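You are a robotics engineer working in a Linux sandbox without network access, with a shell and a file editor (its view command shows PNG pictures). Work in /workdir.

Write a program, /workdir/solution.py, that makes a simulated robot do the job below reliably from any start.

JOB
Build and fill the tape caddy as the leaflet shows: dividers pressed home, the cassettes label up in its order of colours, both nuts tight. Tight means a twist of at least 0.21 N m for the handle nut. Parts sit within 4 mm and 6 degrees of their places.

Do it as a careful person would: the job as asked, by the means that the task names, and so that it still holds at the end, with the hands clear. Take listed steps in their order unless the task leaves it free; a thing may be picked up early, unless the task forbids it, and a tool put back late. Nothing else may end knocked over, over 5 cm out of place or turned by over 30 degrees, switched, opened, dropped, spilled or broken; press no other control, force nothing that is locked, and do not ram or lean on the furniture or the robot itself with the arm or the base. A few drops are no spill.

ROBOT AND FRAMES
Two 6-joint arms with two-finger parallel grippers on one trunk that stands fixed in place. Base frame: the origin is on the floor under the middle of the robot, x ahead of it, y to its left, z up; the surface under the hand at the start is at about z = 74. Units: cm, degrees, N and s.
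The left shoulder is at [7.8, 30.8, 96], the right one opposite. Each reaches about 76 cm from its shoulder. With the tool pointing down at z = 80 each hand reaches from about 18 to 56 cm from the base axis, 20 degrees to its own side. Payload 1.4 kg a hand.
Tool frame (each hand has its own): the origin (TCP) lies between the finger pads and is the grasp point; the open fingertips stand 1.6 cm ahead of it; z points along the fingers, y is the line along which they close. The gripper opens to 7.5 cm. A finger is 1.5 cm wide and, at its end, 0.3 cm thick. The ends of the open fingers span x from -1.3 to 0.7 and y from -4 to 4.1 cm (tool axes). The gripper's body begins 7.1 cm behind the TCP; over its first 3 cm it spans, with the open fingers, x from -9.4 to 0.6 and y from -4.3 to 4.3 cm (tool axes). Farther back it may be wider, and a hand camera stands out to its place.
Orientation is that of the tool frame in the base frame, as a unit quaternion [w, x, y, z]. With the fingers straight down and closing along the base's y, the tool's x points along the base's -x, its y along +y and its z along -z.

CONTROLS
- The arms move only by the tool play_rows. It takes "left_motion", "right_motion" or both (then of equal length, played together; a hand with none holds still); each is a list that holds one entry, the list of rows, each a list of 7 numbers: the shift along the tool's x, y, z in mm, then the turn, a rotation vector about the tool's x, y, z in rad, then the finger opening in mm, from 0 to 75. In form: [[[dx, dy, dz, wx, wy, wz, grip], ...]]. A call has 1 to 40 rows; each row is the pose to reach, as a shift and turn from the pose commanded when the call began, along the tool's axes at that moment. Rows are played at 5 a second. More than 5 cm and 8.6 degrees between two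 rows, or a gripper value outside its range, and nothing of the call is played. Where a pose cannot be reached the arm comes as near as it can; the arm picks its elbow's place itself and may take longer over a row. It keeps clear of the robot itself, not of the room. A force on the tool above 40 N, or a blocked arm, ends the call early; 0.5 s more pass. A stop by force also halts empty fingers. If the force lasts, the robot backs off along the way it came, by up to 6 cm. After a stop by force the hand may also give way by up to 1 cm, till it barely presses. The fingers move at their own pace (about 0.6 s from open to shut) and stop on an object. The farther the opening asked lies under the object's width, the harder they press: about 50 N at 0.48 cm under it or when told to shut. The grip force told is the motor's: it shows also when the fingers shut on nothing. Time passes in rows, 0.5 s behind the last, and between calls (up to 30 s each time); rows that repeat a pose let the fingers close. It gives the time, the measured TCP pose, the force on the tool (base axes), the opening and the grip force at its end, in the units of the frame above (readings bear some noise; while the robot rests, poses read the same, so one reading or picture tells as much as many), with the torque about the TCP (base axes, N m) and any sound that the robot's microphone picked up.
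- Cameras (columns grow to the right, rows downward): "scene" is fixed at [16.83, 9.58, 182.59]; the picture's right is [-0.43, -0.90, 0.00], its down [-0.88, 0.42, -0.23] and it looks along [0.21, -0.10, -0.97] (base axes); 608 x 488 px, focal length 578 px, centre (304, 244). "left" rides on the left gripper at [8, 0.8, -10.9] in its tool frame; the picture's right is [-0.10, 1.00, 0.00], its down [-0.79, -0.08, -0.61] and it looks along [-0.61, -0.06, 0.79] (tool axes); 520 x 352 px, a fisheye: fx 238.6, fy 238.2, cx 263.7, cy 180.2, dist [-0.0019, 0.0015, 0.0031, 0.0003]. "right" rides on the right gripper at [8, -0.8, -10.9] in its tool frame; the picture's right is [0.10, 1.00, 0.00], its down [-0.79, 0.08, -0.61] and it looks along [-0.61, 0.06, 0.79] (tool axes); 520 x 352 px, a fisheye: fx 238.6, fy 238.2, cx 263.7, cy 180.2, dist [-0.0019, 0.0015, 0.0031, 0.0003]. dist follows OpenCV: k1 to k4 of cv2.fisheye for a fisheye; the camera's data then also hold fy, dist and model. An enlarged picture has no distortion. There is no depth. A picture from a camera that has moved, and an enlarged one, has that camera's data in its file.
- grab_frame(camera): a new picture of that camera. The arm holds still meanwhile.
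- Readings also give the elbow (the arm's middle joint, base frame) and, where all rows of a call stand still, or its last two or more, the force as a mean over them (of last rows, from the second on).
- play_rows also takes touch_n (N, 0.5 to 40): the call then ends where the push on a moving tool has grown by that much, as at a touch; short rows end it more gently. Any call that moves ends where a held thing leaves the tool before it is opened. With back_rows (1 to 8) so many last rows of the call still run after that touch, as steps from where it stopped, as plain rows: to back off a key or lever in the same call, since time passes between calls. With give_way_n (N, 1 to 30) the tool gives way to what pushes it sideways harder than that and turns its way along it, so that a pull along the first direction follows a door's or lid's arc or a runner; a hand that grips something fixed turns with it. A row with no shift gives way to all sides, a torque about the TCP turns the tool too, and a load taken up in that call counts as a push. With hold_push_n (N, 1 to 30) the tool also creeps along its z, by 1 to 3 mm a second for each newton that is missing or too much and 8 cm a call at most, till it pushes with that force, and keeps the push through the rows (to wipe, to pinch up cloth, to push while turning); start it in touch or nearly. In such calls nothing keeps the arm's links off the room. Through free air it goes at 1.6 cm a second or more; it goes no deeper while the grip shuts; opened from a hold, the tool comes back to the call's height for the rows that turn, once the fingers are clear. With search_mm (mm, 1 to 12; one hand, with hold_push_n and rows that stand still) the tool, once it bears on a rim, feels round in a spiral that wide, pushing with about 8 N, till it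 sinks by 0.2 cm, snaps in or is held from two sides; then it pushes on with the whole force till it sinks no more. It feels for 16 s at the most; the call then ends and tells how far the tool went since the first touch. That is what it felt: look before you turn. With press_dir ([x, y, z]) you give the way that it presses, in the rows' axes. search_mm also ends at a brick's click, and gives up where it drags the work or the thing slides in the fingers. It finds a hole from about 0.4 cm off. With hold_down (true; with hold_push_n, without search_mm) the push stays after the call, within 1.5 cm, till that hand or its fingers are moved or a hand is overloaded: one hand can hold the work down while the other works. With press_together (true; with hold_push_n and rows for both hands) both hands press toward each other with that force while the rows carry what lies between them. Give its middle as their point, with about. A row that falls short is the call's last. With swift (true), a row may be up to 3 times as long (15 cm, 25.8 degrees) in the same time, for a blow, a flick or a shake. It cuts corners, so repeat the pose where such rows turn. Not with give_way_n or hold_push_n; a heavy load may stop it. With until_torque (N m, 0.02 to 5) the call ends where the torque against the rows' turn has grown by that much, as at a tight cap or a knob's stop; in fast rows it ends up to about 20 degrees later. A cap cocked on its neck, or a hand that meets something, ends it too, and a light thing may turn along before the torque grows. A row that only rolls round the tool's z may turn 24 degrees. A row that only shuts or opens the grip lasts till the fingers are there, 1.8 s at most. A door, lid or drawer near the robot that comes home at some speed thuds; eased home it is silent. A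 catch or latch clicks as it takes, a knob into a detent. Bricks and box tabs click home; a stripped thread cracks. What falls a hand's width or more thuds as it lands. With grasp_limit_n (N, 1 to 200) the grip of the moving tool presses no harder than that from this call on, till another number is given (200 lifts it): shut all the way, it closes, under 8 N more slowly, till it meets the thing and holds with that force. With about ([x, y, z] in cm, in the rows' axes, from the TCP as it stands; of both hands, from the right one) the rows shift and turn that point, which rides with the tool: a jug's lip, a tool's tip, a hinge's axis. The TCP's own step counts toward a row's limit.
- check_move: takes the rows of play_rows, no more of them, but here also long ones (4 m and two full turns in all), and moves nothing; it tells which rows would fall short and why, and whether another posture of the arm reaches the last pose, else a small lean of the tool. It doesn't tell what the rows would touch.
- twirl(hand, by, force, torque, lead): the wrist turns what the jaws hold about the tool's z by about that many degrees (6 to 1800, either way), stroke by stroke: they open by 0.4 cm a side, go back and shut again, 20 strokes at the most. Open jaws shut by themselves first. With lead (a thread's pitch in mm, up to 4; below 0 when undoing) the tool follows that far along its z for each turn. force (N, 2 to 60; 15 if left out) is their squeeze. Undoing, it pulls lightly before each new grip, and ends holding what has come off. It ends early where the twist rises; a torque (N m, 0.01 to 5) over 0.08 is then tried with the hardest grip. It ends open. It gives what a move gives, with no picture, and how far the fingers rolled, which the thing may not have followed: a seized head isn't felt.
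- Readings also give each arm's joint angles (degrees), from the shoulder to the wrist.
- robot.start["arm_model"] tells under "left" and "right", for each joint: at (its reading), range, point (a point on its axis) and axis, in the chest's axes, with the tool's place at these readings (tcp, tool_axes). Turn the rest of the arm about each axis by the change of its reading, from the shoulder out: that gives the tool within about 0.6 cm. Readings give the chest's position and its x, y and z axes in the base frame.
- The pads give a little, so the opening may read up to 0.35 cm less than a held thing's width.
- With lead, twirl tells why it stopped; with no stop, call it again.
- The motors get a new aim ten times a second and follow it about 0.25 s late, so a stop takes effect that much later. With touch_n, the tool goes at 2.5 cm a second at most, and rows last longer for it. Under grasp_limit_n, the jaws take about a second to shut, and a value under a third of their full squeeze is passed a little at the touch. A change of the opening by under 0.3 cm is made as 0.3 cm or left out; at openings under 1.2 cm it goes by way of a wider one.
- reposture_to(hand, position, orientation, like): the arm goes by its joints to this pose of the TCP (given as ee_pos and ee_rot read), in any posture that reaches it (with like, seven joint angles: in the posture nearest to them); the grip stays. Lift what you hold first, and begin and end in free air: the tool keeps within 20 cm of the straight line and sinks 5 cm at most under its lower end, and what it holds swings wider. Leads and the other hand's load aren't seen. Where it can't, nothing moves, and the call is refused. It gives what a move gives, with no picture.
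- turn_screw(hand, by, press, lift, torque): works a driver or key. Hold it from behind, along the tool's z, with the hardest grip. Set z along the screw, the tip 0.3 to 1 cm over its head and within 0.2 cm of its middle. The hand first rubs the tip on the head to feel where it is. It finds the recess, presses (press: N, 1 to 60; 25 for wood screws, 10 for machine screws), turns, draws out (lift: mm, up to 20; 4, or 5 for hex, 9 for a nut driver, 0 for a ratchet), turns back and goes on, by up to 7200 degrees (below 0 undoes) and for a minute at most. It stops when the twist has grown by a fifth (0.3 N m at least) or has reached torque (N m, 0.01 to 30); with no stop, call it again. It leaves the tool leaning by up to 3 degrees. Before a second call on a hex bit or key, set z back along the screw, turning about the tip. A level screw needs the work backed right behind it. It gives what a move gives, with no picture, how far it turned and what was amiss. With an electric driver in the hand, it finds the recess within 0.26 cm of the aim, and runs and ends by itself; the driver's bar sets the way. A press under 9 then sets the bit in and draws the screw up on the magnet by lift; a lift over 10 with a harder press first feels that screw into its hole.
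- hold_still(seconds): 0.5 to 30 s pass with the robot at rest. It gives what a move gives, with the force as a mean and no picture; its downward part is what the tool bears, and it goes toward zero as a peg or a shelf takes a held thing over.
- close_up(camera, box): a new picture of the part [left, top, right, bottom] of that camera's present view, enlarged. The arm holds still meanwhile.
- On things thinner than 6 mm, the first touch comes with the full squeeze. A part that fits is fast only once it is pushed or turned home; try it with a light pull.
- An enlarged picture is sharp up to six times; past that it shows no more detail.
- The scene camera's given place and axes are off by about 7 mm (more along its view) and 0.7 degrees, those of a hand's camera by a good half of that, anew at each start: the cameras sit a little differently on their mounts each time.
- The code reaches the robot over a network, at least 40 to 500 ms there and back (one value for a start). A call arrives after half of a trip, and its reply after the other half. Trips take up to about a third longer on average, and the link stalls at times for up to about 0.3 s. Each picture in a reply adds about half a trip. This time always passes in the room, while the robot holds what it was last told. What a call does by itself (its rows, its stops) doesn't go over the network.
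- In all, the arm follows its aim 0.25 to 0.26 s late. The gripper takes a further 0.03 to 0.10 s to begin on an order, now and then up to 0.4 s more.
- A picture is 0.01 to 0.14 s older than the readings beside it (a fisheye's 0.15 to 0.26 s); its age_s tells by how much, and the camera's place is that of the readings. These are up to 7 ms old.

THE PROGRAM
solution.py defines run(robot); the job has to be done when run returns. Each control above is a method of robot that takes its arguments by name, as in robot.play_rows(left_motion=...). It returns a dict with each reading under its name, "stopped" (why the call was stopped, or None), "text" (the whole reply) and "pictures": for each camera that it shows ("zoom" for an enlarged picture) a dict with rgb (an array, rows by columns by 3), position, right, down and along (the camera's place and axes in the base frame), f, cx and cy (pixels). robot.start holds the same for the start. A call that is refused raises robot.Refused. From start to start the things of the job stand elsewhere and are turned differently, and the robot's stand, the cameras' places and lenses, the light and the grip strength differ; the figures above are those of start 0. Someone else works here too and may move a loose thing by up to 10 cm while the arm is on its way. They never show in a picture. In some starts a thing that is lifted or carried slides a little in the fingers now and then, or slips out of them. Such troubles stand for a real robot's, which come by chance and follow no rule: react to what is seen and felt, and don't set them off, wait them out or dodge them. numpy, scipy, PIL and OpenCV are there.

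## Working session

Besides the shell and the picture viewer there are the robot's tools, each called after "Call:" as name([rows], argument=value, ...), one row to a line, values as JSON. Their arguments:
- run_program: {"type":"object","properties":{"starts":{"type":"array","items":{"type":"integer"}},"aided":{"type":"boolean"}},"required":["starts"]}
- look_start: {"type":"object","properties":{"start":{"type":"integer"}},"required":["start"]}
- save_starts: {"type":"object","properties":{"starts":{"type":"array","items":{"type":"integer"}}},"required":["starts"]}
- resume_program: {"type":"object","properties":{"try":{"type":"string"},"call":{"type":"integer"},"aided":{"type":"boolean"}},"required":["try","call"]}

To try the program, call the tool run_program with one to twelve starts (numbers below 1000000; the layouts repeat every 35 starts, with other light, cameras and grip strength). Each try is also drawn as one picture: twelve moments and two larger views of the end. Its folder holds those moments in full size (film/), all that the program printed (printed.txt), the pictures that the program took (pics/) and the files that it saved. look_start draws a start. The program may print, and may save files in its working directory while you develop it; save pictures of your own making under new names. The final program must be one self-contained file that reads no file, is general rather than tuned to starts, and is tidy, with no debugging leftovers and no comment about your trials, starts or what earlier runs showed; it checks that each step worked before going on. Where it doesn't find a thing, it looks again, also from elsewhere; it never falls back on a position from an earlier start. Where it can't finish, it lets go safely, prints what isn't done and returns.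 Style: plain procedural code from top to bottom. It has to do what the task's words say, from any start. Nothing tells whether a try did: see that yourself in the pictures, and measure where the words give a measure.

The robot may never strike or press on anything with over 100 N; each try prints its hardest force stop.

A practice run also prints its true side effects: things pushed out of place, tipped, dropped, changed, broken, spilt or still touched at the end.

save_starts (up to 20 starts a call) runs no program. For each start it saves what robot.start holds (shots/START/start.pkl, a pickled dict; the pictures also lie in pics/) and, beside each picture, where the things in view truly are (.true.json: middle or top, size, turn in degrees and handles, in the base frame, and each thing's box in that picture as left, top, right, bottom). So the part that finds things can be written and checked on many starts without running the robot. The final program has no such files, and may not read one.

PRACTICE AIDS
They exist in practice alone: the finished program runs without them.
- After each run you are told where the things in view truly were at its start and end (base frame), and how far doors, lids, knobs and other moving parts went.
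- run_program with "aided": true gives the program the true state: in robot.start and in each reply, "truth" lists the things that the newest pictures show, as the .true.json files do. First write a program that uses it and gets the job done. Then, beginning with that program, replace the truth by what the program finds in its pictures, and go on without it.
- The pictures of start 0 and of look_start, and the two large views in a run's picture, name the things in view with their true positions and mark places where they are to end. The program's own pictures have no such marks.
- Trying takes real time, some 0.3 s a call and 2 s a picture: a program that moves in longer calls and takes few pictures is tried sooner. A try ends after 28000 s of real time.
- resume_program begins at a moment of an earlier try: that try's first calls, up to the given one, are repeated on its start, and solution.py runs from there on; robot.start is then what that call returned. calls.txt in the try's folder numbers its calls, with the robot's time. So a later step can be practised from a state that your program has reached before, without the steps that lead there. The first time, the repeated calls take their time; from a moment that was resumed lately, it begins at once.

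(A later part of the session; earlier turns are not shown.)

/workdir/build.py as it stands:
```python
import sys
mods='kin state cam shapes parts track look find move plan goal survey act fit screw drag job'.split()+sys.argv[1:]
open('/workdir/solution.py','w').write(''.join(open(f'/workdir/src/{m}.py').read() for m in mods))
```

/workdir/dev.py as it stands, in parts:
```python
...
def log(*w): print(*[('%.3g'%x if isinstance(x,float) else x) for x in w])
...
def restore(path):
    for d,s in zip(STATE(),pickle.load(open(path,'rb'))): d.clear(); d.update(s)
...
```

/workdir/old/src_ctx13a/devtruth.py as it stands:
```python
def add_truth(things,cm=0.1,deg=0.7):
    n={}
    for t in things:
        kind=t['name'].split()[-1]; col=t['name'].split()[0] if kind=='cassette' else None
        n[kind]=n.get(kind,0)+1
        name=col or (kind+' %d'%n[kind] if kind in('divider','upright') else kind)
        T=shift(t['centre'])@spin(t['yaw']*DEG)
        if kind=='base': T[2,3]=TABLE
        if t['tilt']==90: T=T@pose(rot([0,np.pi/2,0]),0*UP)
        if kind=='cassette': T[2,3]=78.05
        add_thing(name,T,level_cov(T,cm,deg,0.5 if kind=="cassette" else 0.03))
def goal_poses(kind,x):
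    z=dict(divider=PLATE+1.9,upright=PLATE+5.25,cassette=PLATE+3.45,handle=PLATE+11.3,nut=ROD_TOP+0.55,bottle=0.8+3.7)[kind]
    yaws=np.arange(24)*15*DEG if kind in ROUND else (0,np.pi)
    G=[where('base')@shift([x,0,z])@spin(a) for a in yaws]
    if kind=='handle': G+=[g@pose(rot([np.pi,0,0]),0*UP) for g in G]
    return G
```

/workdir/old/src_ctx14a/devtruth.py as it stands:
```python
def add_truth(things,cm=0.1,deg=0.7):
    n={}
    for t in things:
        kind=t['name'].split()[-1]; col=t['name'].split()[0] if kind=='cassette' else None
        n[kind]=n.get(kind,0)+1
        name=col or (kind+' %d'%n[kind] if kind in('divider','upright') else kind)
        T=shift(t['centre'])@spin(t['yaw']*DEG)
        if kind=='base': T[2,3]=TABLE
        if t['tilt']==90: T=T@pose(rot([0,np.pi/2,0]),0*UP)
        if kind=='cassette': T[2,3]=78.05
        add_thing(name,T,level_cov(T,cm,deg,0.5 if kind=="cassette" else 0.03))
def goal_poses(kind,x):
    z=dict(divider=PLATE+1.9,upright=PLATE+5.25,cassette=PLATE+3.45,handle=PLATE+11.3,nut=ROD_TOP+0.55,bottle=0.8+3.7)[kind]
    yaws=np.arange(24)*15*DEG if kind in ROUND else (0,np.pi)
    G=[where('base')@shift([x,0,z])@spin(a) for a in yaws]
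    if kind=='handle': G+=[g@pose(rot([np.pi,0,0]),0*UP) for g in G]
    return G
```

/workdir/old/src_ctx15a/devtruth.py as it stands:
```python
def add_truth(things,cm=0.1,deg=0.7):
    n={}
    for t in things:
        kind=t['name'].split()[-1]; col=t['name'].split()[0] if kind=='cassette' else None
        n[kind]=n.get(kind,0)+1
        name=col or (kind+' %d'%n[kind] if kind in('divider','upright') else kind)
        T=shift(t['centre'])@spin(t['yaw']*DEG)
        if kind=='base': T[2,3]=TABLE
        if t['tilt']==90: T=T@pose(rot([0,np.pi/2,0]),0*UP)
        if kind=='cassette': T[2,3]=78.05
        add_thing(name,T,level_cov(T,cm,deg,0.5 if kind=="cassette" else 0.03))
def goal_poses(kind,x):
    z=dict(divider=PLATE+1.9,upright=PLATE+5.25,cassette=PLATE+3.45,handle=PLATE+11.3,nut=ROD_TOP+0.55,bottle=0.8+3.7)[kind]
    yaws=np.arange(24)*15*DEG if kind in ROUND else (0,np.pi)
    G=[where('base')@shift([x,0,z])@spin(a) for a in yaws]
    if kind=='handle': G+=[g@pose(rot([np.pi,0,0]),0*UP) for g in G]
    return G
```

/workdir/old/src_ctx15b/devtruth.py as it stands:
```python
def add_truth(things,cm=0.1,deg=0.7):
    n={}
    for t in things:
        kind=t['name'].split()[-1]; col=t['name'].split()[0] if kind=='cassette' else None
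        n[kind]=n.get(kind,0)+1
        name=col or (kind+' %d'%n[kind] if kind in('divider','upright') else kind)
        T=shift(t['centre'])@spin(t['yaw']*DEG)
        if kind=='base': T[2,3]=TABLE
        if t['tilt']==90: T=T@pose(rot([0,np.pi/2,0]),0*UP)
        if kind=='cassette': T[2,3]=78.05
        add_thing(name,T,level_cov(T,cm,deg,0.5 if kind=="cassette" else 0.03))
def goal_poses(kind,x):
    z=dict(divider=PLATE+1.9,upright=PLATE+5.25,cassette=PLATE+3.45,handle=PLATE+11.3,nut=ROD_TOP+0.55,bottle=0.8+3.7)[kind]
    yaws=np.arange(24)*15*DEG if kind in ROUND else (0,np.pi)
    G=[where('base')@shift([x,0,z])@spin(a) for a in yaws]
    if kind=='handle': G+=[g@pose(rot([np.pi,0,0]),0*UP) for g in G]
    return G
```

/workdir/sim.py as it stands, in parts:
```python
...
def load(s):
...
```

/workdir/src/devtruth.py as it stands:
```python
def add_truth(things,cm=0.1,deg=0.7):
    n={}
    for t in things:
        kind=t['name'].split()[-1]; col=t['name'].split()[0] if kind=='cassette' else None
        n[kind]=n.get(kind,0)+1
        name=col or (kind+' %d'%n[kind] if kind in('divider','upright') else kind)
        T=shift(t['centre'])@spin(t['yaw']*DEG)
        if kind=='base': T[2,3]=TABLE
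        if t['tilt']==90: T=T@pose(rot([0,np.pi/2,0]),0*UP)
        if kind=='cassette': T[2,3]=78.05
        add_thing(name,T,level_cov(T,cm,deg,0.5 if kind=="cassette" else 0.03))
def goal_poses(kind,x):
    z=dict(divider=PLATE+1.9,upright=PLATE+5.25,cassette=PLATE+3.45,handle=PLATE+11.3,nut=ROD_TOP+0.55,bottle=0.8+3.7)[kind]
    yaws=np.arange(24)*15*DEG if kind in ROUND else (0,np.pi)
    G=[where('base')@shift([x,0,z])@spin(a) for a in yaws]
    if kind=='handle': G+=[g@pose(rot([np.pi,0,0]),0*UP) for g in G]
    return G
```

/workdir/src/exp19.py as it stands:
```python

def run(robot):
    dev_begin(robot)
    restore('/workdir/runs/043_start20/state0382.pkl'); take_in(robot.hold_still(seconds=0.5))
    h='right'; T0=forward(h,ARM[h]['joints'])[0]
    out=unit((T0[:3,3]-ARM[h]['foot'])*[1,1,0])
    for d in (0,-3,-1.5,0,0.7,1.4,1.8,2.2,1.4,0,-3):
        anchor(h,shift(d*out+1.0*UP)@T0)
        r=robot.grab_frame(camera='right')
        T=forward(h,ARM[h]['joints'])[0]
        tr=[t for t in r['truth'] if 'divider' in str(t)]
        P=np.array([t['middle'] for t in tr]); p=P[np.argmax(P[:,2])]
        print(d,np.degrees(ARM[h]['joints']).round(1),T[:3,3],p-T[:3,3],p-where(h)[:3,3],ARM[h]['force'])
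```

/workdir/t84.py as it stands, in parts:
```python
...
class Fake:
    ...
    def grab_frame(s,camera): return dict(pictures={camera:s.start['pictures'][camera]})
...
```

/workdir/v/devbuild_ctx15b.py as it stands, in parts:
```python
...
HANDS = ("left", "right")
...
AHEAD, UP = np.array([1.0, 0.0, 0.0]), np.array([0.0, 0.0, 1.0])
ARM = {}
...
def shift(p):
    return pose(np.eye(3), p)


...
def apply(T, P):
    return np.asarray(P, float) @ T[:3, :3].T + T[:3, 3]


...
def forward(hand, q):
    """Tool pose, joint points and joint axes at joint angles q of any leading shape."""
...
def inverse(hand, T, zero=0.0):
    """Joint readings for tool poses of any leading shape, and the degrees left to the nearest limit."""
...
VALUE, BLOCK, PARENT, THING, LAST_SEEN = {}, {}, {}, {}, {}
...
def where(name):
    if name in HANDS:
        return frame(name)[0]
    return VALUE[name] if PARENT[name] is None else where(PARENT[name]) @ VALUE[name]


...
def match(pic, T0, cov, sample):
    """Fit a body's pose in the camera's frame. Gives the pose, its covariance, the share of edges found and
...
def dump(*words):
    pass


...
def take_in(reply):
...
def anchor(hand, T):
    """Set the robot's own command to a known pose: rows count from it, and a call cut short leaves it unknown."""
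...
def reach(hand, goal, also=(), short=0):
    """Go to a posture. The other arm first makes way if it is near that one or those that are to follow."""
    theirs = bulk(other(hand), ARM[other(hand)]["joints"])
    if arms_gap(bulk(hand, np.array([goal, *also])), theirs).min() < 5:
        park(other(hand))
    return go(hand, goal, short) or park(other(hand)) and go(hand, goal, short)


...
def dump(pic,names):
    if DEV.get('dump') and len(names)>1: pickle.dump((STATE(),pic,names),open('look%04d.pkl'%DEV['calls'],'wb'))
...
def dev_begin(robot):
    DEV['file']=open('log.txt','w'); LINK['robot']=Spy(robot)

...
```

Call:
resume_program(try="043_start20", call=430, aided=true)

```text
start 20: the program crashed; ended at 630 s after 3 calls; force stops 0; side effects: tc divider3 is still touched; picture: runs/046_start20/film.png
truly, at the start (base frame, cm): caddy base middle [60.6, -2.9, 81.7], turned 81.0 degrees; caddy upright middle [49.1, -39.9, 79.2], turned -157.0 degrees; caddy upright middle [54.4, -50.5, 79.2], turned 83.0 degrees; caddy handle middle [42.6, -3.8, 74.8], turned -106.0 degrees; head cleaner bottle middle [74.8, -23.5, 77.7], turned -143.0 degrees; green cassette middle [42.2, 22.3, 78.0], turned -91.0 degrees; red cassette middle [42.4, 32.2, 78.0], turned -91.0 degrees; blue cassette middle [42.1, 15.7, 78.0], turned -91.0 degrees; yellow cassette middle [42.3, 25.6, 78.0], turned -91.0 degrees; purple cassette middle [42.5, 35.5, 78.0], turned -91.0 degrees; orange cassette middle [42.2, 19.0, 78.0], turned -91.0 degrees; black cassette middle [42.4, 28.9, 78.0], turned -91.0 degrees; tape divider middle [45.1, -27.7, 74.7], turned 120.0 degrees; tape divider middle [42.0, -57.6, 74.7], turned -11.0 degrees; tape divider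 middle [38.3, -35.9, 74.7], turned -87.0 degrees; tape divider middle [59.3, -40.6, 74.7], turned 3.0 degrees
truly, at the end (base frame, cm): caddy base middle [58.0, -0.4, 81.7], turned 88.0 degrees; caddy upright middle [49.1, -39.9, 79.2], turned -157.0 degrees; caddy upright middle [54.4, -50.5, 79.2], turned 83.0 degrees; caddy handle middle [42.6, -3.8, 74.8], turned -106.0 degrees; head cleaner bottle middle [74.8, -23.5, 77.7], turned -143.0 degrees; green cassette middle [42.2, 22.3, 78.0], turned -91.0 degrees; red cassette middle [42.4, 32.2, 78.0], turned -91.0 degrees; blue cassette middle [42.1, 15.7, 78.0], turned -91.0 degrees; yellow cassette middle [42.3, 25.6, 78.0], turned -91.0 degrees; purple cassette middle [42.5, 35.5, 78.0], turned -91.0 degrees; orange cassette middle [42.2, 19.0, 78.0], turned -91.0 degrees; black cassette middle [42.4, 28.9, 78.0], turned -91.0 degrees; tape divider middle [58.1, 2.2, 77.9], turned -92.0 degrees; tape divider middle [42.0, -57.6, 74.7], turned -11.0 degrees; tape divider middle [57.4, -4.7, 83.3], turned -92.0 degrees; tape divider middle [57.7, -7.9, 77.9], turned -92.0 degrees
Traceback (most recent call last):
  File "solution.py", line 3159, in run
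    P=np.array([t['middle'] for t in tr]); p=P[np.argmax(P[:,2])]
                ~^^^^^^^^^^
KeyError: 'middle'
```

```bash
cd /workdir && python - <<'E'
import json,glob
f=glob.glob('shots/*/pics/*scene.true.json')[0]
print(str(json.load(open(f)))[:900])
E
```

```text
{'time_s': 0.0, 'things': [{'name': 'caddy base', 'centre': [50.0, -1.0, 81.7], 'size': [33.2, 13.2, 15.4], 'yaw': -90.0, 'tilt': 0, 'foot_top_z': [74.0, 89.4], 'box': [200, 178, 357, 310]}, {'name': 'caddy upright', 'centre': [40.1, -27.3, 79.2], 'size': [2.0, 5.6, 10.5], 'yaw': 140.0, 'tilt': 0, 'foot_top_z': [74.0, 84.5], 'box': [344, 299, 366, 357]}, {'name': 'caddy upright', 'centre': [43.6, -52.3, 79.2], 'size': [2.0, 5.6, 10.5], 'yaw': -58.0, 'tilt': 0, 'foot_top_z': [74.0, 84.5], 'box': [470, 352, 496, 411]}, {'name': 'caddy handle', 'centre': [35.1, 0.1, 74.8], 'size': [27.0, 2.6, 1.6], 'yaw': 71.0, 'tilt': 0, 'foot_top_z': [74.0, 75.6], 'box': [192, 252, 227, 303]}, {'name': 'head cleaner bottle', 'centre': [46.2, -30.3, 77.7], 'size': [3.0, 3.0, 7.4], 'yaw': 162.0, 'tilt': 0, 'foot_top_z': [74.0, 81.4], 'box': [374, 305, 392, 337]}, {'name': 'green cassette', 'centre': [40.5, 
```

```bash
cd /workdir && sed -i "s/t\['middle'\]/t['centre']/" src/exp19.py && python build.py devrun devjob exp19
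```

```text
(no output)
```

Call:
resume_program(try="043_start20", call=430, aided=true)

```text
start 20: the program ran to its end; ended at 640 s after 23 calls; force stops 0; side effects: tc divider3 is still touched; picture: runs/047_start20/film.png
truly, at the start (base frame, cm): caddy base middle [60.6, -2.9, 81.7], turned 81.0 degrees; caddy upright middle [49.1, -39.9, 79.2], turned -157.0 degrees; caddy upright middle [54.4, -50.5, 79.2], turned 83.0 degrees; caddy handle middle [42.6, -3.8, 74.8], turned -106.0 degrees; head cleaner bottle middle [74.8, -23.5, 77.7], turned -143.0 degrees; green cassette middle [42.2, 22.3, 78.0], turned -91.0 degrees; red cassette middle [42.4, 32.2, 78.0], turned -91.0 degrees; blue cassette middle [42.1, 15.7, 78.0], turned -91.0 degrees; yellow cassette middle [42.3, 25.6, 78.0], turned -91.0 degrees; purple cassette middle [42.5, 35.5, 78.0], turned -91.0 degrees; orange cassette middle [42.2, 19.0, 78.0], turned -91.0 degrees; black cassette middle [42.4, 28.9, 78.0], turned -91.0 degrees; tape divider middle [45.1, -27.7, 74.7], turned 120.0 degrees; tape divider middle [42.0, -57.6, 74.7], turned -11.0 degrees; tape divider middle [38.3, -35.9, 74.7], turned -87.0 degrees; tape divider middle [59.3, -40.6, 74.7], turned 3.0 degrees
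truly, at the end (base frame, cm): caddy base middle [58.0, -0.4, 81.7], turned 88.0 degrees; caddy upright middle [49.1, -39.9, 79.2], turned -157.0 degrees; caddy upright middle [54.4, -50.5, 79.2], turned 83.0 degrees; caddy handle middle [42.6, -3.8, 74.8], turned -106.0 degrees; head cleaner bottle middle [74.8, -23.5, 77.7], turned -143.0 degrees; green cassette middle [42.2, 22.3, 78.0], turned -91.0 degrees; red cassette middle [42.4, 32.2, 78.0], turned -91.0 degrees; blue cassette middle [42.1, 15.7, 78.0], turned -91.0 degrees; yellow cassette middle [42.3, 25.6, 78.0], turned -91.0 degrees; purple cassette middle [42.5, 35.5, 78.0], turned -91.0 degrees; orange cassette middle [42.2, 19.0, 78.0], turned -91.0 degrees; black cassette middle [42.4, 28.9, 78.0], turned -91.0 degrees; tape divider middle [58.1, 2.2, 77.9], turned -92.0 degrees; tape divider middle [42.0, -57.6, 74.7], turned -11.0 degrees; tape divider middle [55.1, -6.2, 83.3], turned -92.0 degrees; tape divider middle [57.7, -7.9, 77.9], turned -92.0 degrees
0 [ 29.3  57.1  49.6  46.1 103.9  31.7] [56.61 -3.65 85.84] [ 0.79 -1.05 -2.54] [-0.16 -1.18 -1.42] [-1.  -0.7 -1.8]
-3 [ 29.4  48.2  66.   39.2 104.   32.1] [53.86 -5.03 85.83] [ 1.24 -1.17 -2.53] [ 0.28 -1.32 -1.45] [ 3.2  2.2 -1.2]
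-1.5 [ 29.4  51.6  59.1  41.6 103.9  32. ] [55.33 -4.22 86.25] [ 1.27 -1.18 -2.45] [ 0.31 -1.31 -1.32] [-2.7 -2.6 -1.9]
0 [ 29.2  56.6  49.9  45.8 103.9  31.7] [56.7  -3.65 86.24] [ 0.8  -0.95 -2.44] [-0.15 -1.08 -1.3 ] [-3.6 -1.9 -0.5]
0.7 [ 29.2  59.6  44.4  48.5 103.9  31.6] [57.31 -3.32 86.16] [ 0.49 -0.68 -2.36] [-0.46 -0.81 -1.22] [-3.8 -2.9  0. ]
1.4 [ 29.3  62.8  38.1  51.6 103.9  31.6] [57.9  -2.96 86.22] [ 0.   -0.34 -2.42] [-0.94 -0.46 -1.28] [-4.  -2.3 -0.5]
1.8 [ 29.3  65.   34.   53.5 104.   31.4] [58.27 -2.82 86.2 ] [-0.37 -0.08 -2.4 ] [-1.31 -0.2  -1.26] [-2.7 -2.8 -0.5]
2.2 [ 29.2  68.4  27.1  56.9 103.8  31.3] [58.68 -2.64 86.24] [-0.78  0.24 -2.34] [-1.72  0.12 -1.19] [-4.1 -2.7 -0.8]
1.4 [ 29.3  63.4  37.7  52.1 103.9  31.6] [57.74 -2.99 85.78] [-0.24 -0.11 -2.58] [-1.18 -0.22 -1.47] [ 5.1  3.3 -0.6]
0 [ 29.4  57.5  49.1  46.6 104.   31.7] [56.52 -3.6  85.76] [ 0.58 -0.7  -2.56] [-0.37 -0.82 -1.46] [ 3.1  2.7 -0.4]
-3 [ 29.4  48.   66.3  38.9 103.9  32. ] [53.86 -5.02 85.86] [ 1.24 -1.18 -2.56] [ 0.28 -1.32 -1.47] [ 2.8  1.9 -1.3]
```

```bash
cd /workdir && cat > reachstat.py <<'E'
from dev import *
import glob,re
rows=[]
for r in sorted(glob.glob('runs/0[34]*')):
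    st=sorted(glob.glob(r+'/state*.pkl'))
    if len(st)<5 or not os.path.exists(r+'/rec.pkl'): continue
    try: restore(st[-1])
    except Exception: continue
    rec=pickle.load(open(r+'/rec.pkl','rb'))
    for h in HANDS:
        mine=[x for x in rec if x[1]==h]; ns=np.array([x[0] for x in mine])
        for l in open(r+'/log.txt'):
            m=re.match(r'\[(\d+) .*track %s base share (\S+) (\d+) surprise (\S+) \[(.*)\]'%h,l)
            if m and float(m[2])>0.6 and int(m[3])>100:
                k=np.searchsorted(ns,int(m[1]))-1
                if k<0 or int(m[1])-ns[k]>2: continue
                q=np.degrees(inverse(h,mine[k][5])[0]); c=np.array(m[5].split(),float)
                rows.append((r,h,int(m[1]),q,float(m[4]),c,np.degrees(VALUE[h+' zero'])))
pickle.dump(rows,open('v/reach.pkl','wb'))
Q=np.array([x[3] for x in rows]); S=np.array([x[4] for x in rows]); C=np.array([np.linalg.norm(x[5][:3]) for x in rows])
for j in (2,1):
  print('joint',j+1)
  for lo in range(-20,160,5 if j==2 else 10):
    k=(Q[:,j]>=lo)&(Q[:,j]<lo+(5 if j==2 else 10))
    if k.sum(): print(lo,k.sum(),np.percentile(S[k],[50,90]).round(1),np.percentile(C[k],[50,90,99]).round(2))
for x in rows:
    if x[3][2]<55 and x[4]>20: print(x[0],x[1],x[2],x[3].round(0),x[4],x[5])
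E
python reachstat.py
```

```text
joint 3
15 3 [126.  387.6] [1.22 1.28 1.29]
20 4 [255.  307.1] [0.95 1.58 1.81]
25 6 [ 119.5 1290. ] [0.8  2.56 2.6 ]
30 17 [ 15.1 134.8] [0.25 0.73 0.79]
35 27 [ 10.6 149.2] [0.22 0.88 1.6 ]
40 73 [ 3.4 40.4] [0.11 0.33 1.55]
45 226 [2.3 8.8] [0.11 0.2  0.35]
50 426 [2.3 9.6] [0.1  0.19 0.32]
55 612 [ 2.7 12.6] [0.09 0.19 0.28]
60 575 [ 2.3 10.4] [0.08 0.17 0.24]
65 313 [2.4 8.8] [0.08 0.17 0.25]
70 171 [2.6 7.4] [0.09 0.17 0.26]
75 213 [2.5 8.9] [0.09 0.19 0.35]
80 222 [2.5 9.1] [0.08 0.18 0.27]
85 219 [2.8 8.9] [0.08 0.17 0.26]
90 176 [2.5 6.7] [0.08 0.17 0.33]
95 229 [2.9 8.9] [0.08 0.18 0.3 ]
100 164 [2.4 9.1] [0.08 0.17 0.37]
105 155 [3. 9.] [0.07 0.19 0.27]
110 164 [2.7 7. ] [0.08 0.17 0.27]
115 124 [ 2.6 11.6] [0.07 0.21 0.29]
120 129 [ 2.6 11. ] [0.07 0.2  0.27]
125 85 [2.8 6.7] [0.07 0.16 0.24]
130 76 [2.7 9.3] [0.09 0.22 0.3 ]
135 50 [ 2.9 10.2] [0.11 0.2  0.33]
140 25 [ 3.6 20.5] [0.1  0.23 0.24]
145 24 [ 2.9 17.6] [0.1  0.18 0.29]
150 6 [2.9 6.2] [0.09 0.16 0.18]
155 1 [3. 3.] [0.06 0.06 0.06]
joint 2
-20 13 [ 2.6 28.5] [0.11 0.23 0.24]
-10 36 [ 2.7 10.7] [0.07 0.21 0.38]
0 135 [ 3.  10.7] [0.09 0.21 0.26]
10 270 [2.5 8.6] [0.07 0.19 0.27]
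20 486 [2.5 7.9] [0.08 0.19 0.31]
30 732 [2.2 7. ] [0.09 0.18 0.27]
40 1323 [2.4 8.8] [0.09 0.18 0.28]
50 1260 [ 2.7 12.5] [0.09 0.19 0.33]
60 246 [ 3.6 32.9] [0.1  0.31 1.57]
70 12 [  99.1 1120.6] [0.61 2.4  2.59]
80 1 [100. 100.] [0.7 0.7 0.7]
runs/031_start36 right 51 [ 26.  68.  43.  33. 105.  13.] 46.4 [ 0.56 -0.1   0.22 -0.25 -0.11 -0.54]
runs/035_start36 left 1195 [ 50.  56.  53.  44. 122.  42.] 28.0 [-0.14  0.14  0.11  0.11 -0.02  0.26]
runs/035_start36 right 170 [ 21.  67.  41.  37.  98. -71.] 55.1 [ 0.02 -0.29  0.13 -0.08  0.2  -0.38]
runs/035_start39 right 1527 [ 10.  59.  42.  55.  38. -57.] 32.7 [ 0.17 -0.31 -0.03 -0.08  0.04 -0.81]
runs/035_start45 left 252 [21. 58. 49. 64. 94. 39.] 24.7 [ 0.06  0.5   0.02  0.46 -0.1   0.08]
runs/036_start37 right 313 [ 51.  72.  33.  33. 131.  42.] 72.2 [-0.46  0.3   0.11  0.37  0.04  0.42]
runs/036_start37 right 317 [ 52.  76.  33.  30. 131.  43.] 154.0 [-0.69  0.11  0.06  0.23  0.47  0.4 ]
runs/036_start47 right 1516 [ 19.  67.  24.  81.  37. -79.] 80.1 [-0.05  0.77  0.6   1.18  0.37 -0.63]
runs/037_start37 right 1577 [ 27.  60.  36.  48.  47. -44.] 99.1 [-0.59  0.32  0.16  0.31  0.18  0.26]
runs/039_start74 left 838 [  47.   59.   48.   67.  109. -105.] 20.4 [ 0.01  0.21  0.1   0.18 -0.19  0.43]
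runs/039_start74 left 909 [ 37.  69.  23.  72. 127.  60.] 317.0 [-1.75 -0.49 -0.24 -0.5   1.3   0.03]
runs/039_start78 left 937 [ 39.  57.  50.  41. 105.  22.] 24.8 [ 0.09 -0.09  0.11 -0.14 -0.02  0.09]
runs/039_start80 left 1075 [ 37.  58.  54.  40. 118.  49.] 26.8 [-0.01  0.05  0.03 -0.08  0.03 -0.4 ]
runs/039_start80 right 1528 [ 16.  59.  42.  56.  41. -60.] 69.0 [ 0.15 -0.23  0.   -0.06  0.03 -1.57]
runs/039_start80 right 1557 [ 16.  53.  54.  47.  41. -57.] 32.4 [ 0.02 -0.27 -0.03 -0.09 -0.01 -0.72]
runs/040_start106 left 1104 [ 42.  55.  54.  38. 115.  28.] 45.8 [ 0.02  0.02  0.12  0.04 -0.04 -0.01]
runs/040_start106 right 48 [ 21.  70.  38.  23.  94. -73.] 65.4 [ 0.11 -0.33  0.4  -0.35  0.27 -0.63]
runs/040_start106 right 756 [ 28.  61.  50.  54. 102.  27.] 20.5 [-0.    0.04 -0.16 -0.04 -0.05 -0.03]
runs/040_start107 right 343 [ 45.  69.  43.  27. 115.  33.] 28.7 [-0.23  0.02  0.03  0.12  0.08  0.28]
runs/040_start107 right 344 [ 45.  69.  43.  27. 115.  33.] 26.8 [-0.06  0.02  0.01 -0.03 -0.08 -0.15]
runs/040_start107 right 1223 [21. 54. 43. 50. 54. -9.] 41.7 [-0.19  0.27 -0.07  0.05 -0.08  0.11]
runs/040_start74 left 932 [ 44.  65.  41.  48. 151.  61.] 35.2 [-0.03  0.05  0.07  0.    0.22 -0.34]
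runs/040_start84 left 1225 [31. 65. 22. 85. 99. 38.] 284.0 [ 0.36  0.4   0.51 -0.67  0.32  0.29]
runs/040_start84 left 1241 [30. 72. 22. 84. 94. 37.] 226.0 [ 0.5   0.68  0.39 -0.35 -0.16  0.17]
runs/040_start84 left 1256 [31. 78. 17. 86. 95. 37.] 126.0 [ 0.63  1.12 -0.1   0.29 -0.5   0.1 ]
runs/040_start86 right 338 [30. 58. 55. 58. 92. 33.] 46.5 [ 0.18  0.16  0.02  0.11  0.08 -0.2 ]
runs/041_start109 left 1053 [  5.  57.  49.  61.  38. -31.] 20.9 [ 0.12 -0.02  0.   -0.02 -0.12  0.23]
runs/041_start115 left 113 [24. 63. 39. 66. 96. 41.] 144.0 [ 0.41  0.78  0.06  0.31  0.29 -0.14]
runs/041_start115 left 117 [24. 69. 32. 67. 96. 41.] 24.4 [ 0.08  0.33  0.09  0.38  0.04 -0.01]
runs/041_start115 left 128 [24. 63. 39. 66. 96. 42.] 146.0 [ 0.64  0.56  0.05  0.09  0.01 -0.32]
runs/041_start115 left 143 [24. 63. 38. 67. 96. 41.] 133.0 [ 0.53  0.58 -0.01  0.02 -0.01 -0.11]
runs/041_start115 left 158 [24. 64. 37. 68. 96. 41.] 154.0 [ 0.58  0.65  0.09  0.13 -0.06 -0.27]
runs/041_start115 left 162 [24. 64. 42. 61. 96. 42.] 110.0 [ 0.35  0.54 -0.03 -0.05 -0.02 -0.02]
runs/041_start115 left 180 [23. 65. 41. 61. 96. 41.] 62.0 [ 0.29  0.58  0.04  0.06  0.03 -0.04]
runs/041_start115 left 219 [24. 65. 41. 62. 96. 41.] 29.3 [ 0.28  0.54  0.02  0.11  0.02 -0.12]
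runs/041_start115 left 267 [23. 68. 28. 72. 96. 41.] 123.0 [ 0.43  0.67  0.02  0.45 -0.01 -0.4 ]
runs/042_start141 left 492 [28. 55. 45. 58. 77. 70.] 55.6 [ 0.16 -0.01  0.    0.07 -0.   -0.34]
runs/042_start141 right 83 [ 21.  69.  39.  24.  93. -73.] 51.9 [ 0.24 -0.2   0.47 -0.34 -0.11 -0.67]
runs/042_start141 right 485 [ 5. 78. 33. 71. 54. 90.] 161.0 [ 0.61 -0.2   0.16  0.25  0.05 -0.33]
runs/042_start141 right 503 [ 4. 80. 29. 73. 51. 89.] 100.0 [ 0.52 -0.14  0.44  0.38  0.43 -0.15]
runs/042_start141 right 1877 [ 11.  65.  18.  83.  62. -59.] 453.0 [ 0.94 -0.25  0.74  1.09  0.09 -0.92]
runs/042_start141 right 1889 [ 11.  58.  36.  70.  62. -58.] 288.0 [ 0.69 -0.37  0.39  0.36  0.12 -1.82]
runs/043_start20 right 429 [ 29.  57.  51.  44. 104.  32.] 24.3 [-0.19 -0.41  0.   -0.24  0.06 -0.32]
runs/043_start20 right 433 [ 29.  69.  36.  53. 101.  32.] 865.0 [-0.92 -1.6  -0.03 -0.19 -0.01 -1.11]
runs/043_start20 right 457 [ 29.  66.  42.  49. 101.  32.] 285.0 [-0.84 -1.37  0.13 -0.4   0.01 -1.07]
runs/043_start20 right 486 [ 29.  63.  41.  54. 102.  32.] 434.0 [-0.81 -1.29  0.13 -0.33  0.09 -0.99]
runs/043_start20 right 508 [ 28.  74.  25.  59. 103.  31.] 1360.0 [-1.35 -2.22 -0.13 -0.12 -0.04 -1.51]
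runs/043_start20 right 513 [ 28.  73.  28.  57. 102.  31.] 1220.0 [-1.28 -2.18 -0.   -0.29 -0.07 -1.48]
runs/043_start21 left 1311 [ 55.  65.  51.  73.  97. -36.] 58.0 [-0.23  0.03  0.01  0.02  0.07  0.42]
runs/043_start23 left 467 [ 26.  71.  28.  29.  91. -65.] 20.1 [-0.06 -0.13  0.16 -0.08  0.03 -0.14]
runs/043_start25 left 1134 [ 34.  53.  49.  41. 113.  34.] 29.7 [-0.28 -0.12 -0.41 -0.37  0.22  0.2 ]
runs/043_start25 left 1360 [ 10.  63.  32.  72.  56. 110.] 87.7 [ 0.13  0.71  0.24  0.23 -0.21  0.19]
runs/043_start25 left 1391 [ 10.  66.  26.  75.  56. 109.] 116.0 [ 0.06  0.77  0.23  0.24 -0.19 -0.04]
runs/043_start25 left 1427 [ 10.  62.  32.  69.  42. -67.] 122.0 [ 0.09  0.75  0.25  0.39 -0.19  0.13]
runs/043_start25 left 1457 [  9.  59.  36.  66.  41. -67.] 25.1 [ 0.1   0.5   0.09  0.25 -0.05  0.01]
runs/043_start25 right 1866 [ 16.  50.  48.  47.  71. -29.] 29.1 [-0.03 -0.01  0.01  0.01  0.07  0.51]
runs/043_start27 right 308 [ 34.  59.  55.  51. 102.  32.] 22.0 [ 0.16  0.07 -0.02 -0.03 -0.06 -0.22]
```

```bash
cd /workdir && cat > src/exp19.py <<'E'

def run(robot):
    dev_begin(robot)
    restore('/workdir/runs/043_start20/state0382.pkl'); take_in(robot.hold_still(seconds=0.5))
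    h='right'; T0=forward(h,ARM[h]['joints'])[0]
    anchor(h,shift(12*UP-6*AHEAD)@T0)
    for q1,lean,pitch,q5 in ((10,70,150,90),(-10,65,170,90),(10,70,160,50),(25,60,165,90)):
      ref=None
      for q3 in (75,62,54,46,38,30,22):
        q2=lean-(q3-13.8)/2
        q=np.radians([q1,q2,q3,min(pitch-q2-q3,87),q5,0])
        anchor(h,forward(h,q)[0])
        r=robot.grab_frame(camera='right')
        tr=[t for t in r['truth'] if 'divider' in str(t)]
        P=np.array([t['centre'] for t in tr]); p=P[np.argmax(P[:,2])]
        d=p-apply(where(h),[0,0,1.5]); ref=d if ref is None else ref
        print(np.degrees(ARM[h]['joints']).round(0),d-ref)
E
python build.py devrun devjob exp19
```

```text
(no output)
```

Call:
resume_program(try="043_start20", call=430, aided=true)

```text
start 20: the program ran to its end; ended at 660 s after 58 calls; force stops 0; side effects: tc divider3 is still touched; picture: runs/048_start20/film.png
truly, at the start (base frame, cm): caddy base middle [60.6, -2.9, 81.7], turned 81.0 degrees; caddy upright middle [49.1, -39.9, 79.2], turned -157.0 degrees; caddy upright middle [54.4, -50.5, 79.2], turned 83.0 degrees; caddy handle middle [42.6, -3.8, 74.8], turned -106.0 degrees; head cleaner bottle middle [74.8, -23.5, 77.7], turned -143.0 degrees; green cassette middle [42.2, 22.3, 78.0], turned -91.0 degrees; red cassette middle [42.4, 32.2, 78.0], turned -91.0 degrees; blue cassette middle [42.1, 15.7, 78.0], turned -91.0 degrees; yellow cassette middle [42.3, 25.6, 78.0], turned -91.0 degrees; purple cassette middle [42.5, 35.5, 78.0], turned -91.0 degrees; orange cassette middle [42.2, 19.0, 78.0], turned -91.0 degrees; black cassette middle [42.4, 28.9, 78.0], turned -91.0 degrees; tape divider middle [45.1, -27.7, 74.7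], turned 120.0 degrees; tape divider middle [42.0, -57.6, 74.7], turned -11.0 degrees; tape divider middle [38.3, -35.9, 74.7], turned -87.0 degrees; tape divider middle [59.3, -40.6, 74.7], turned 3.0 degrees
truly, at the end (base frame, cm): caddy base middle [74.1, -34.1, 83.4], turned 8.0 degrees; caddy upright middle [49.1, -39.9, 79.2], turned -157.0 degrees; caddy upright middle [54.4, -50.5, 79.2], turned 83.0 degrees; caddy handle middle [42.6, -3.8, 74.8], turned -106.0 degrees; head cleaner bottle middle [86.3, -32.7, 75.5], turned 34.0 degrees; green cassette middle [42.2, 22.3, 78.0], turned -91.0 degrees; red cassette middle [42.4, 32.2, 78.0], turned -91.0 degrees; blue cassette middle [42.1, 15.7, 78.0], turned -91.0 degrees; yellow cassette middle [42.3, 25.6, 78.0], turned -91.0 degrees; purple cassette middle [42.5, 35.5, 78.0], turned -91.0 degrees; orange cassette middle [42.2, 19.0, 78.0], turned -91.0 degrees; black cassette middle [42.4, 28.9, 78.0], turned -91.0 degrees; tape divider middle [77.1, -33.6, 79.9], turned -172.0 degrees; tape divider middle [42.0, -57.6, 74.7], turned -11.0 degrees; tape divider middle [51.6, -7.4, 95.7], turned -60.0 degrees; tape divider middle [67.2, -35.0, 78.8], turned -172.0 degrees
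[10. 39. 74. 35. 87.  1.] [0. 0. 0.]
[10. 45. 62. 44. 88.  0.] [-0.18 -0.04 -0.02]
[10. 49. 54. 48. 89.  0.] [-0.45  0.31  0.01]
[10. 53. 47. 52. 89.  0.] [-0.8   0.52 -0.01]
[10. 57. 39. 56. 90.  0.] [-1.17  0.76 -0.04]
[10. 61. 31. 59. 90.  0.] [-1.51  1.6  -0.02]
[10. 65. 23. 61. 90.  0.] [-1.87  1.57 -0.04]
[-10.  34.  75.  59.  88.   0.] [0. 0. 0.]
[-10.  41.  62.  68.  90.   0.] [ 0.29  0.09 -0.03]
[-10.  45.  54.  73.  90.   0.] [ 0.05  0.06 -0.01]
[-10.  49.  46.  77.  90.   0.] [-0.25  0.31 -0.06]
[-10.  52.  39.  81.  90.   0.] [-0.57  0.65 -0.  ]
[-10.  56.  31.  81.  90.   0.] [-0.65  1.14  0.01]
[-10.  60.  23.  81.  90.   0.] [-0.77  1.55  0.01]
[10. 39. 75. 46. 51.  0.] [0. 0. 0.]
[10. 45. 63. 52. 51.  0.] [-0.02  0.04  0.13]
[10. 50. 54. 56. 51.  0.] [-0.44  0.28  0.19]
[10. 54. 46. 60. 50.  0.] [-0.86  0.6   0.16]
[10. 58. 38. 64. 51. -0.] [-1.34  0.96  0.24]
[10. 62. 30. 68. 51. -0.] [-1.76  1.33  0.23]
[10. 66. 22. 72. 51. -0.] [-2.27  1.63  0.19]
[25. 30. 74. 61. 90.  0.] [0. 0. 0.]
[25. 36. 62. 67. 90.  0.] [0.15 0.08 0.11]
[25. 40. 54. 71. 90.  0.] [ 0.1  -0.02  0.07]
[25. 44. 46. 75. 90. -0.] [-0.26  0.12  0.16]
[25. 48. 38. 79. 90. -0.] [-0.8   0.57  0.11]
[25. 52. 30. 81. 90. -0.] [-1.42  1.03  0.27]
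[25. 57. 20. 82. 90. -1.] [-1.83  1.46  0.26]
```

```bash
cd /workdir && ls runs/041_start115/state* | head -3; grep -E "gripped|PLAN" runs/041_start115/log.txt | head -5;  grep -E "gripped|PLAN" runs/042_start141/log.txt | head -8; ls runs/042_start141/state* | head -3; cat > src/exp19.py <<'E'

def run(robot):
    dev_begin(robot)
    import glob
    restore(sorted(glob.glob('/workdir/runs/041_start115/state*.pkl'))[3]); r=take_in(robot.hold_still(seconds=0.5))
    h=min(HANDS,key=lambda h:ARM[h]['gap']); T0=forward(h,ARM[h]['joints'])[0]
    anchor(h,shift(12*UP-6*AHEAD)@T0)
    for q1,lean,pitch,q5 in ((10,50,150,90),(-10,50,140,90),(10,50,140,50),(25,55,145,90)):
      ref=None
      for q3 in (85,70,62,54,46,38,30,22):
        q2=lean-(q3-13.8)/2
        q=np.radians([q1,q2,q3,min(pitch-q2-q3,87),q5,0])
        anchor(h,forward(h,q)[0])
        r=robot.grab_frame(camera=h)
        tr=[t for t in r['truth'] if 'divider' in str(t)]
        P=np.array([t['centre'] for t in tr]); p=P[np.argmax(P[:,2])]
        d=p-apply(where(h),[0,0,1.5]); ref=d if ref is None else ref
        print(h,np.degrees(ARM[h]['joints']).round(0),d-ref)
    print(VALUE[h+' foot'][:3,3]-ARM[h]['foot'],np.degrees(VALUE[h+' zero']),where('base')[:3,3])
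E
python build.py devrun devjob exp19
```

```text
runs/041_start115/state0066.pkl
runs/041_start115/state0330.pkl
runs/041_start115/state0405.pkl
[69 114s 26] PLAN divider 4 0 [('right', 6.0, [40.5, 6.0, 75.9]), ('left', 1.4, [53.1, 9.1, 77.9])]
[79 134s 28] gripped divider 4 5.92 6
[95 159s 30] PLAN divider 4 0 [('left', 1.4, [53.0, 9.1, 77.9])]
[106 180s 30] gripped divider 4 1.3 1.4
[123 196s 42] PLAN divider 4 0 [('left', 1.4, [53.0, 9.2, 77.9])]
[101 166s 32] ASIDE PLAN nut 1 [('right', 2.9, [37.5, 7.5, 74.8])]
[113 182s 33] gripped nut 1 2.81 2.9
[131 206s 36] PLAN divider 5 0 [('right', 6.0, [46.5, -45.0, 74.7]), ('right', 3.8, [45.0, -22.5, 74.7]), ('right', 3.8, [46.5, -13.5, 77.0]), ('right', 1.4, [56.9, 4.8, 77.9])]
[147 231s 37] gripped divider 5 5.93 6
[163 252s 40] PLAN divider 5 0 [('right', 3.8, [46.5, -13.5, 74.7]), ('right', 3.8, [46.5, -45.0, 77.0]), ('right', 1.4, [56.9, 4.8, 77.9])]
[174 268s 40] gripped divider 5 3.72 3.8
[191 292s 43] PLAN divider 5 0 [('right', 3.8, [46.5, -45.0, 77.0]), ('right', 1.4, [56.9, 4.8, 77.9])]
[205 316s 44] gripped divider 5 3.74 3.8
runs/042_start141/state0080.pkl
runs/042_start141/state0269.pkl
runs/042_start141/state0375.pkl
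```

Call:
resume_program(try="041_start115", call=113, aided=true)

```text
start 115: the program ran to its end; ended at 233 s after 66 calls; force stops 0; side effects: tc divider2 is still touched; picture: runs/049_start115/film.png
truly, at the start (base frame, cm): caddy base middle [54.7, 4.9, 81.7], turned -75.0 degrees; caddy upright middle [45.2, -38.8, 79.2], turned 152.0 degrees; caddy upright middle [29.5, -46.9, 79.2], turned 18.0 degrees; caddy handle middle [32.5, 5.1, 74.8], turned 116.0 degrees; head cleaner bottle middle [48.0, -28.0, 77.7], turned 167.0 degrees; green cassette middle [34.6, 28.3, 78.0], turned -93.0 degrees; red cassette middle [35.2, 38.2, 78.0], turned -93.0 degrees; blue cassette middle [34.2, 21.7, 78.0], turned -93.0 degrees; yellow cassette middle [34.8, 31.6, 78.0], turned -93.0 degrees; purple cassette middle [35.4, 41.4, 78.0], turned -93.0 degrees; orange cassette middle [34.4, 25.0, 78.0], turned -93.0 degrees; black cassette middle [35.0, 34.9, 78.0], turned -93.0 degrees; tape divider middle [45.8, -48.5, 74.7], turned 54.0 degrees; tape divider middle [50.2, -21.0, 74.7], turned 120.0 degrees; tape divider middle [26.4, -18.3, 74.7], turned -9.0 degrees; tape divider middle [40.8, -19.9, 74.7], turned -147.0 degrees
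truly, at the end (base frame, cm): caddy base middle [54.7, 4.9, 81.7], turned -75.0 degrees; caddy upright middle [45.2, -38.8, 79.2], turned 152.0 degrees; caddy upright middle [29.5, -46.9, 79.2], turned 18.0 degrees; caddy handle middle [32.5, 5.1, 74.8], turned 116.0 degrees; head cleaner bottle middle [48.0, -28.0, 77.7], turned 167.0 degrees; green cassette middle [34.6, 28.3, 78.0], turned -93.0 degrees; red cassette middle [35.2, 38.2, 78.0], turned -93.0 degrees; blue cassette middle [34.2, 21.7, 78.0], turned -93.0 degrees; yellow cassette middle [34.8, 31.6, 78.0], turned -93.0 degrees; purple cassette middle [35.4, 41.4, 78.0], turned -93.0 degrees; orange cassette middle [34.4, 25.0, 78.0], turned -93.0 degrees; black cassette middle [35.0, 34.9, 78.0], turned -93.0 degrees; tape divider middle [45.8, -48.5, 74.7], turned 54.0 degrees; tape divider middle [54.9, 8.0, 100.6], turned -118.0 degrees; tape divider middle [26.4, -18.3, 74.7], turned -9.0 degrees; tape divider middle [40.8, -19.9, 74.7], turned -147.0 degrees
left [10. 15. 84. 51. 90.  0.] [0. 0. 0.]
left [10. 22. 70. 58. 90.  0.] [ 0.04 -0.08  0.24]
left [10. 26. 62. 62. 90.  0.] [ 0.06 -0.01  0.19]
left [10. 30. 54. 66. 90.  0.] [ 0.07 -0.04  0.15]
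left [10. 34. 45. 70. 90.  0.] [ 0.05 -0.11  0.25]
left [10. 38. 38. 74. 90.  0.] [-0.25 -0.04  0.15]
left [10. 42. 29. 79. 90.  0.] [-0.6  -0.    0.08]
left [10. 46. 22. 82. 91.  0.] [-0.74  0.16 -0.1 ]
left [-10.  15.  84.  41.  90.  -0.] [0. 0. 0.]
left [-10.  22.  70.  48.  90.  -0.] [ 0.13 -0.02  0.22]
left [-10.  26.  62.  52.  90.  -0.] [ 0.19 -0.07  0.26]
left [-10.  30.  54.  56.  90.   0.] [ 0.17 -0.09  0.4 ]
left [-10.  34.  46.  60.  90.  -0.] [ 0.18 -0.14  0.32]
left [-10.  38.  38.  64.  90.   0.] [-0.1  -0.16  0.21]
left [-10.  42.  30.  68.  90.   0.] [-0.46  0.06  0.03]
left [-10.  46.  22.  72.  90.   0.] [-0.71  0.21 -0.09]
left [10. 15. 85. 41. 50.  0.] [0. 0. 0.]
left [10. 22. 70. 48. 50.  0.] [0.25 0.08 0.26]
left [10. 26. 62. 52. 50.  0.] [ 0.16 -0.04  0.26]
left [10. 30. 54. 56. 50. -0.] [0.22 0.09 0.38]
left [10. 34. 46. 60. 50.  0.] [0.25 0.03 0.29]
left [10. 38. 38. 64. 50. -0.] [-0.11  0.01  0.28]
left [10. 42. 29. 68. 51. -0.] [-0.36  0.19  0.15]
left [10. 46. 22. 72. 51. -0.] [-0.58  0.3   0.07]
left [25. 20. 84. 41. 90.  0.] [0. 0. 0.]
left [25. 27. 70. 48. 90.  0.] [ 0.26 -0.02  0.3 ]
left [25. 31. 62. 52. 90.  0.] [ 0.29 -0.05  0.35]
left [25. 35. 53. 56. 90.  0.] [0.24 0.05 0.32]
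left [25. 39. 45. 60. 90.  0.] [0.2 0.  0.3]
left [25. 43. 38. 64. 90. -0.] [-0.09  0.04  0.25]
left [25. 48. 29. 69. 90. -0.] [-0.39  0.17  0.13]
left [25. 53. 18. 74. 90. -0.] [-0.67  0.28  0.11]
[ 0.5   0.29 -0.19] [-0.53  1.53 -1.27  4.6  -0.71 -3.68] [54.07  5.35 73.99]
```

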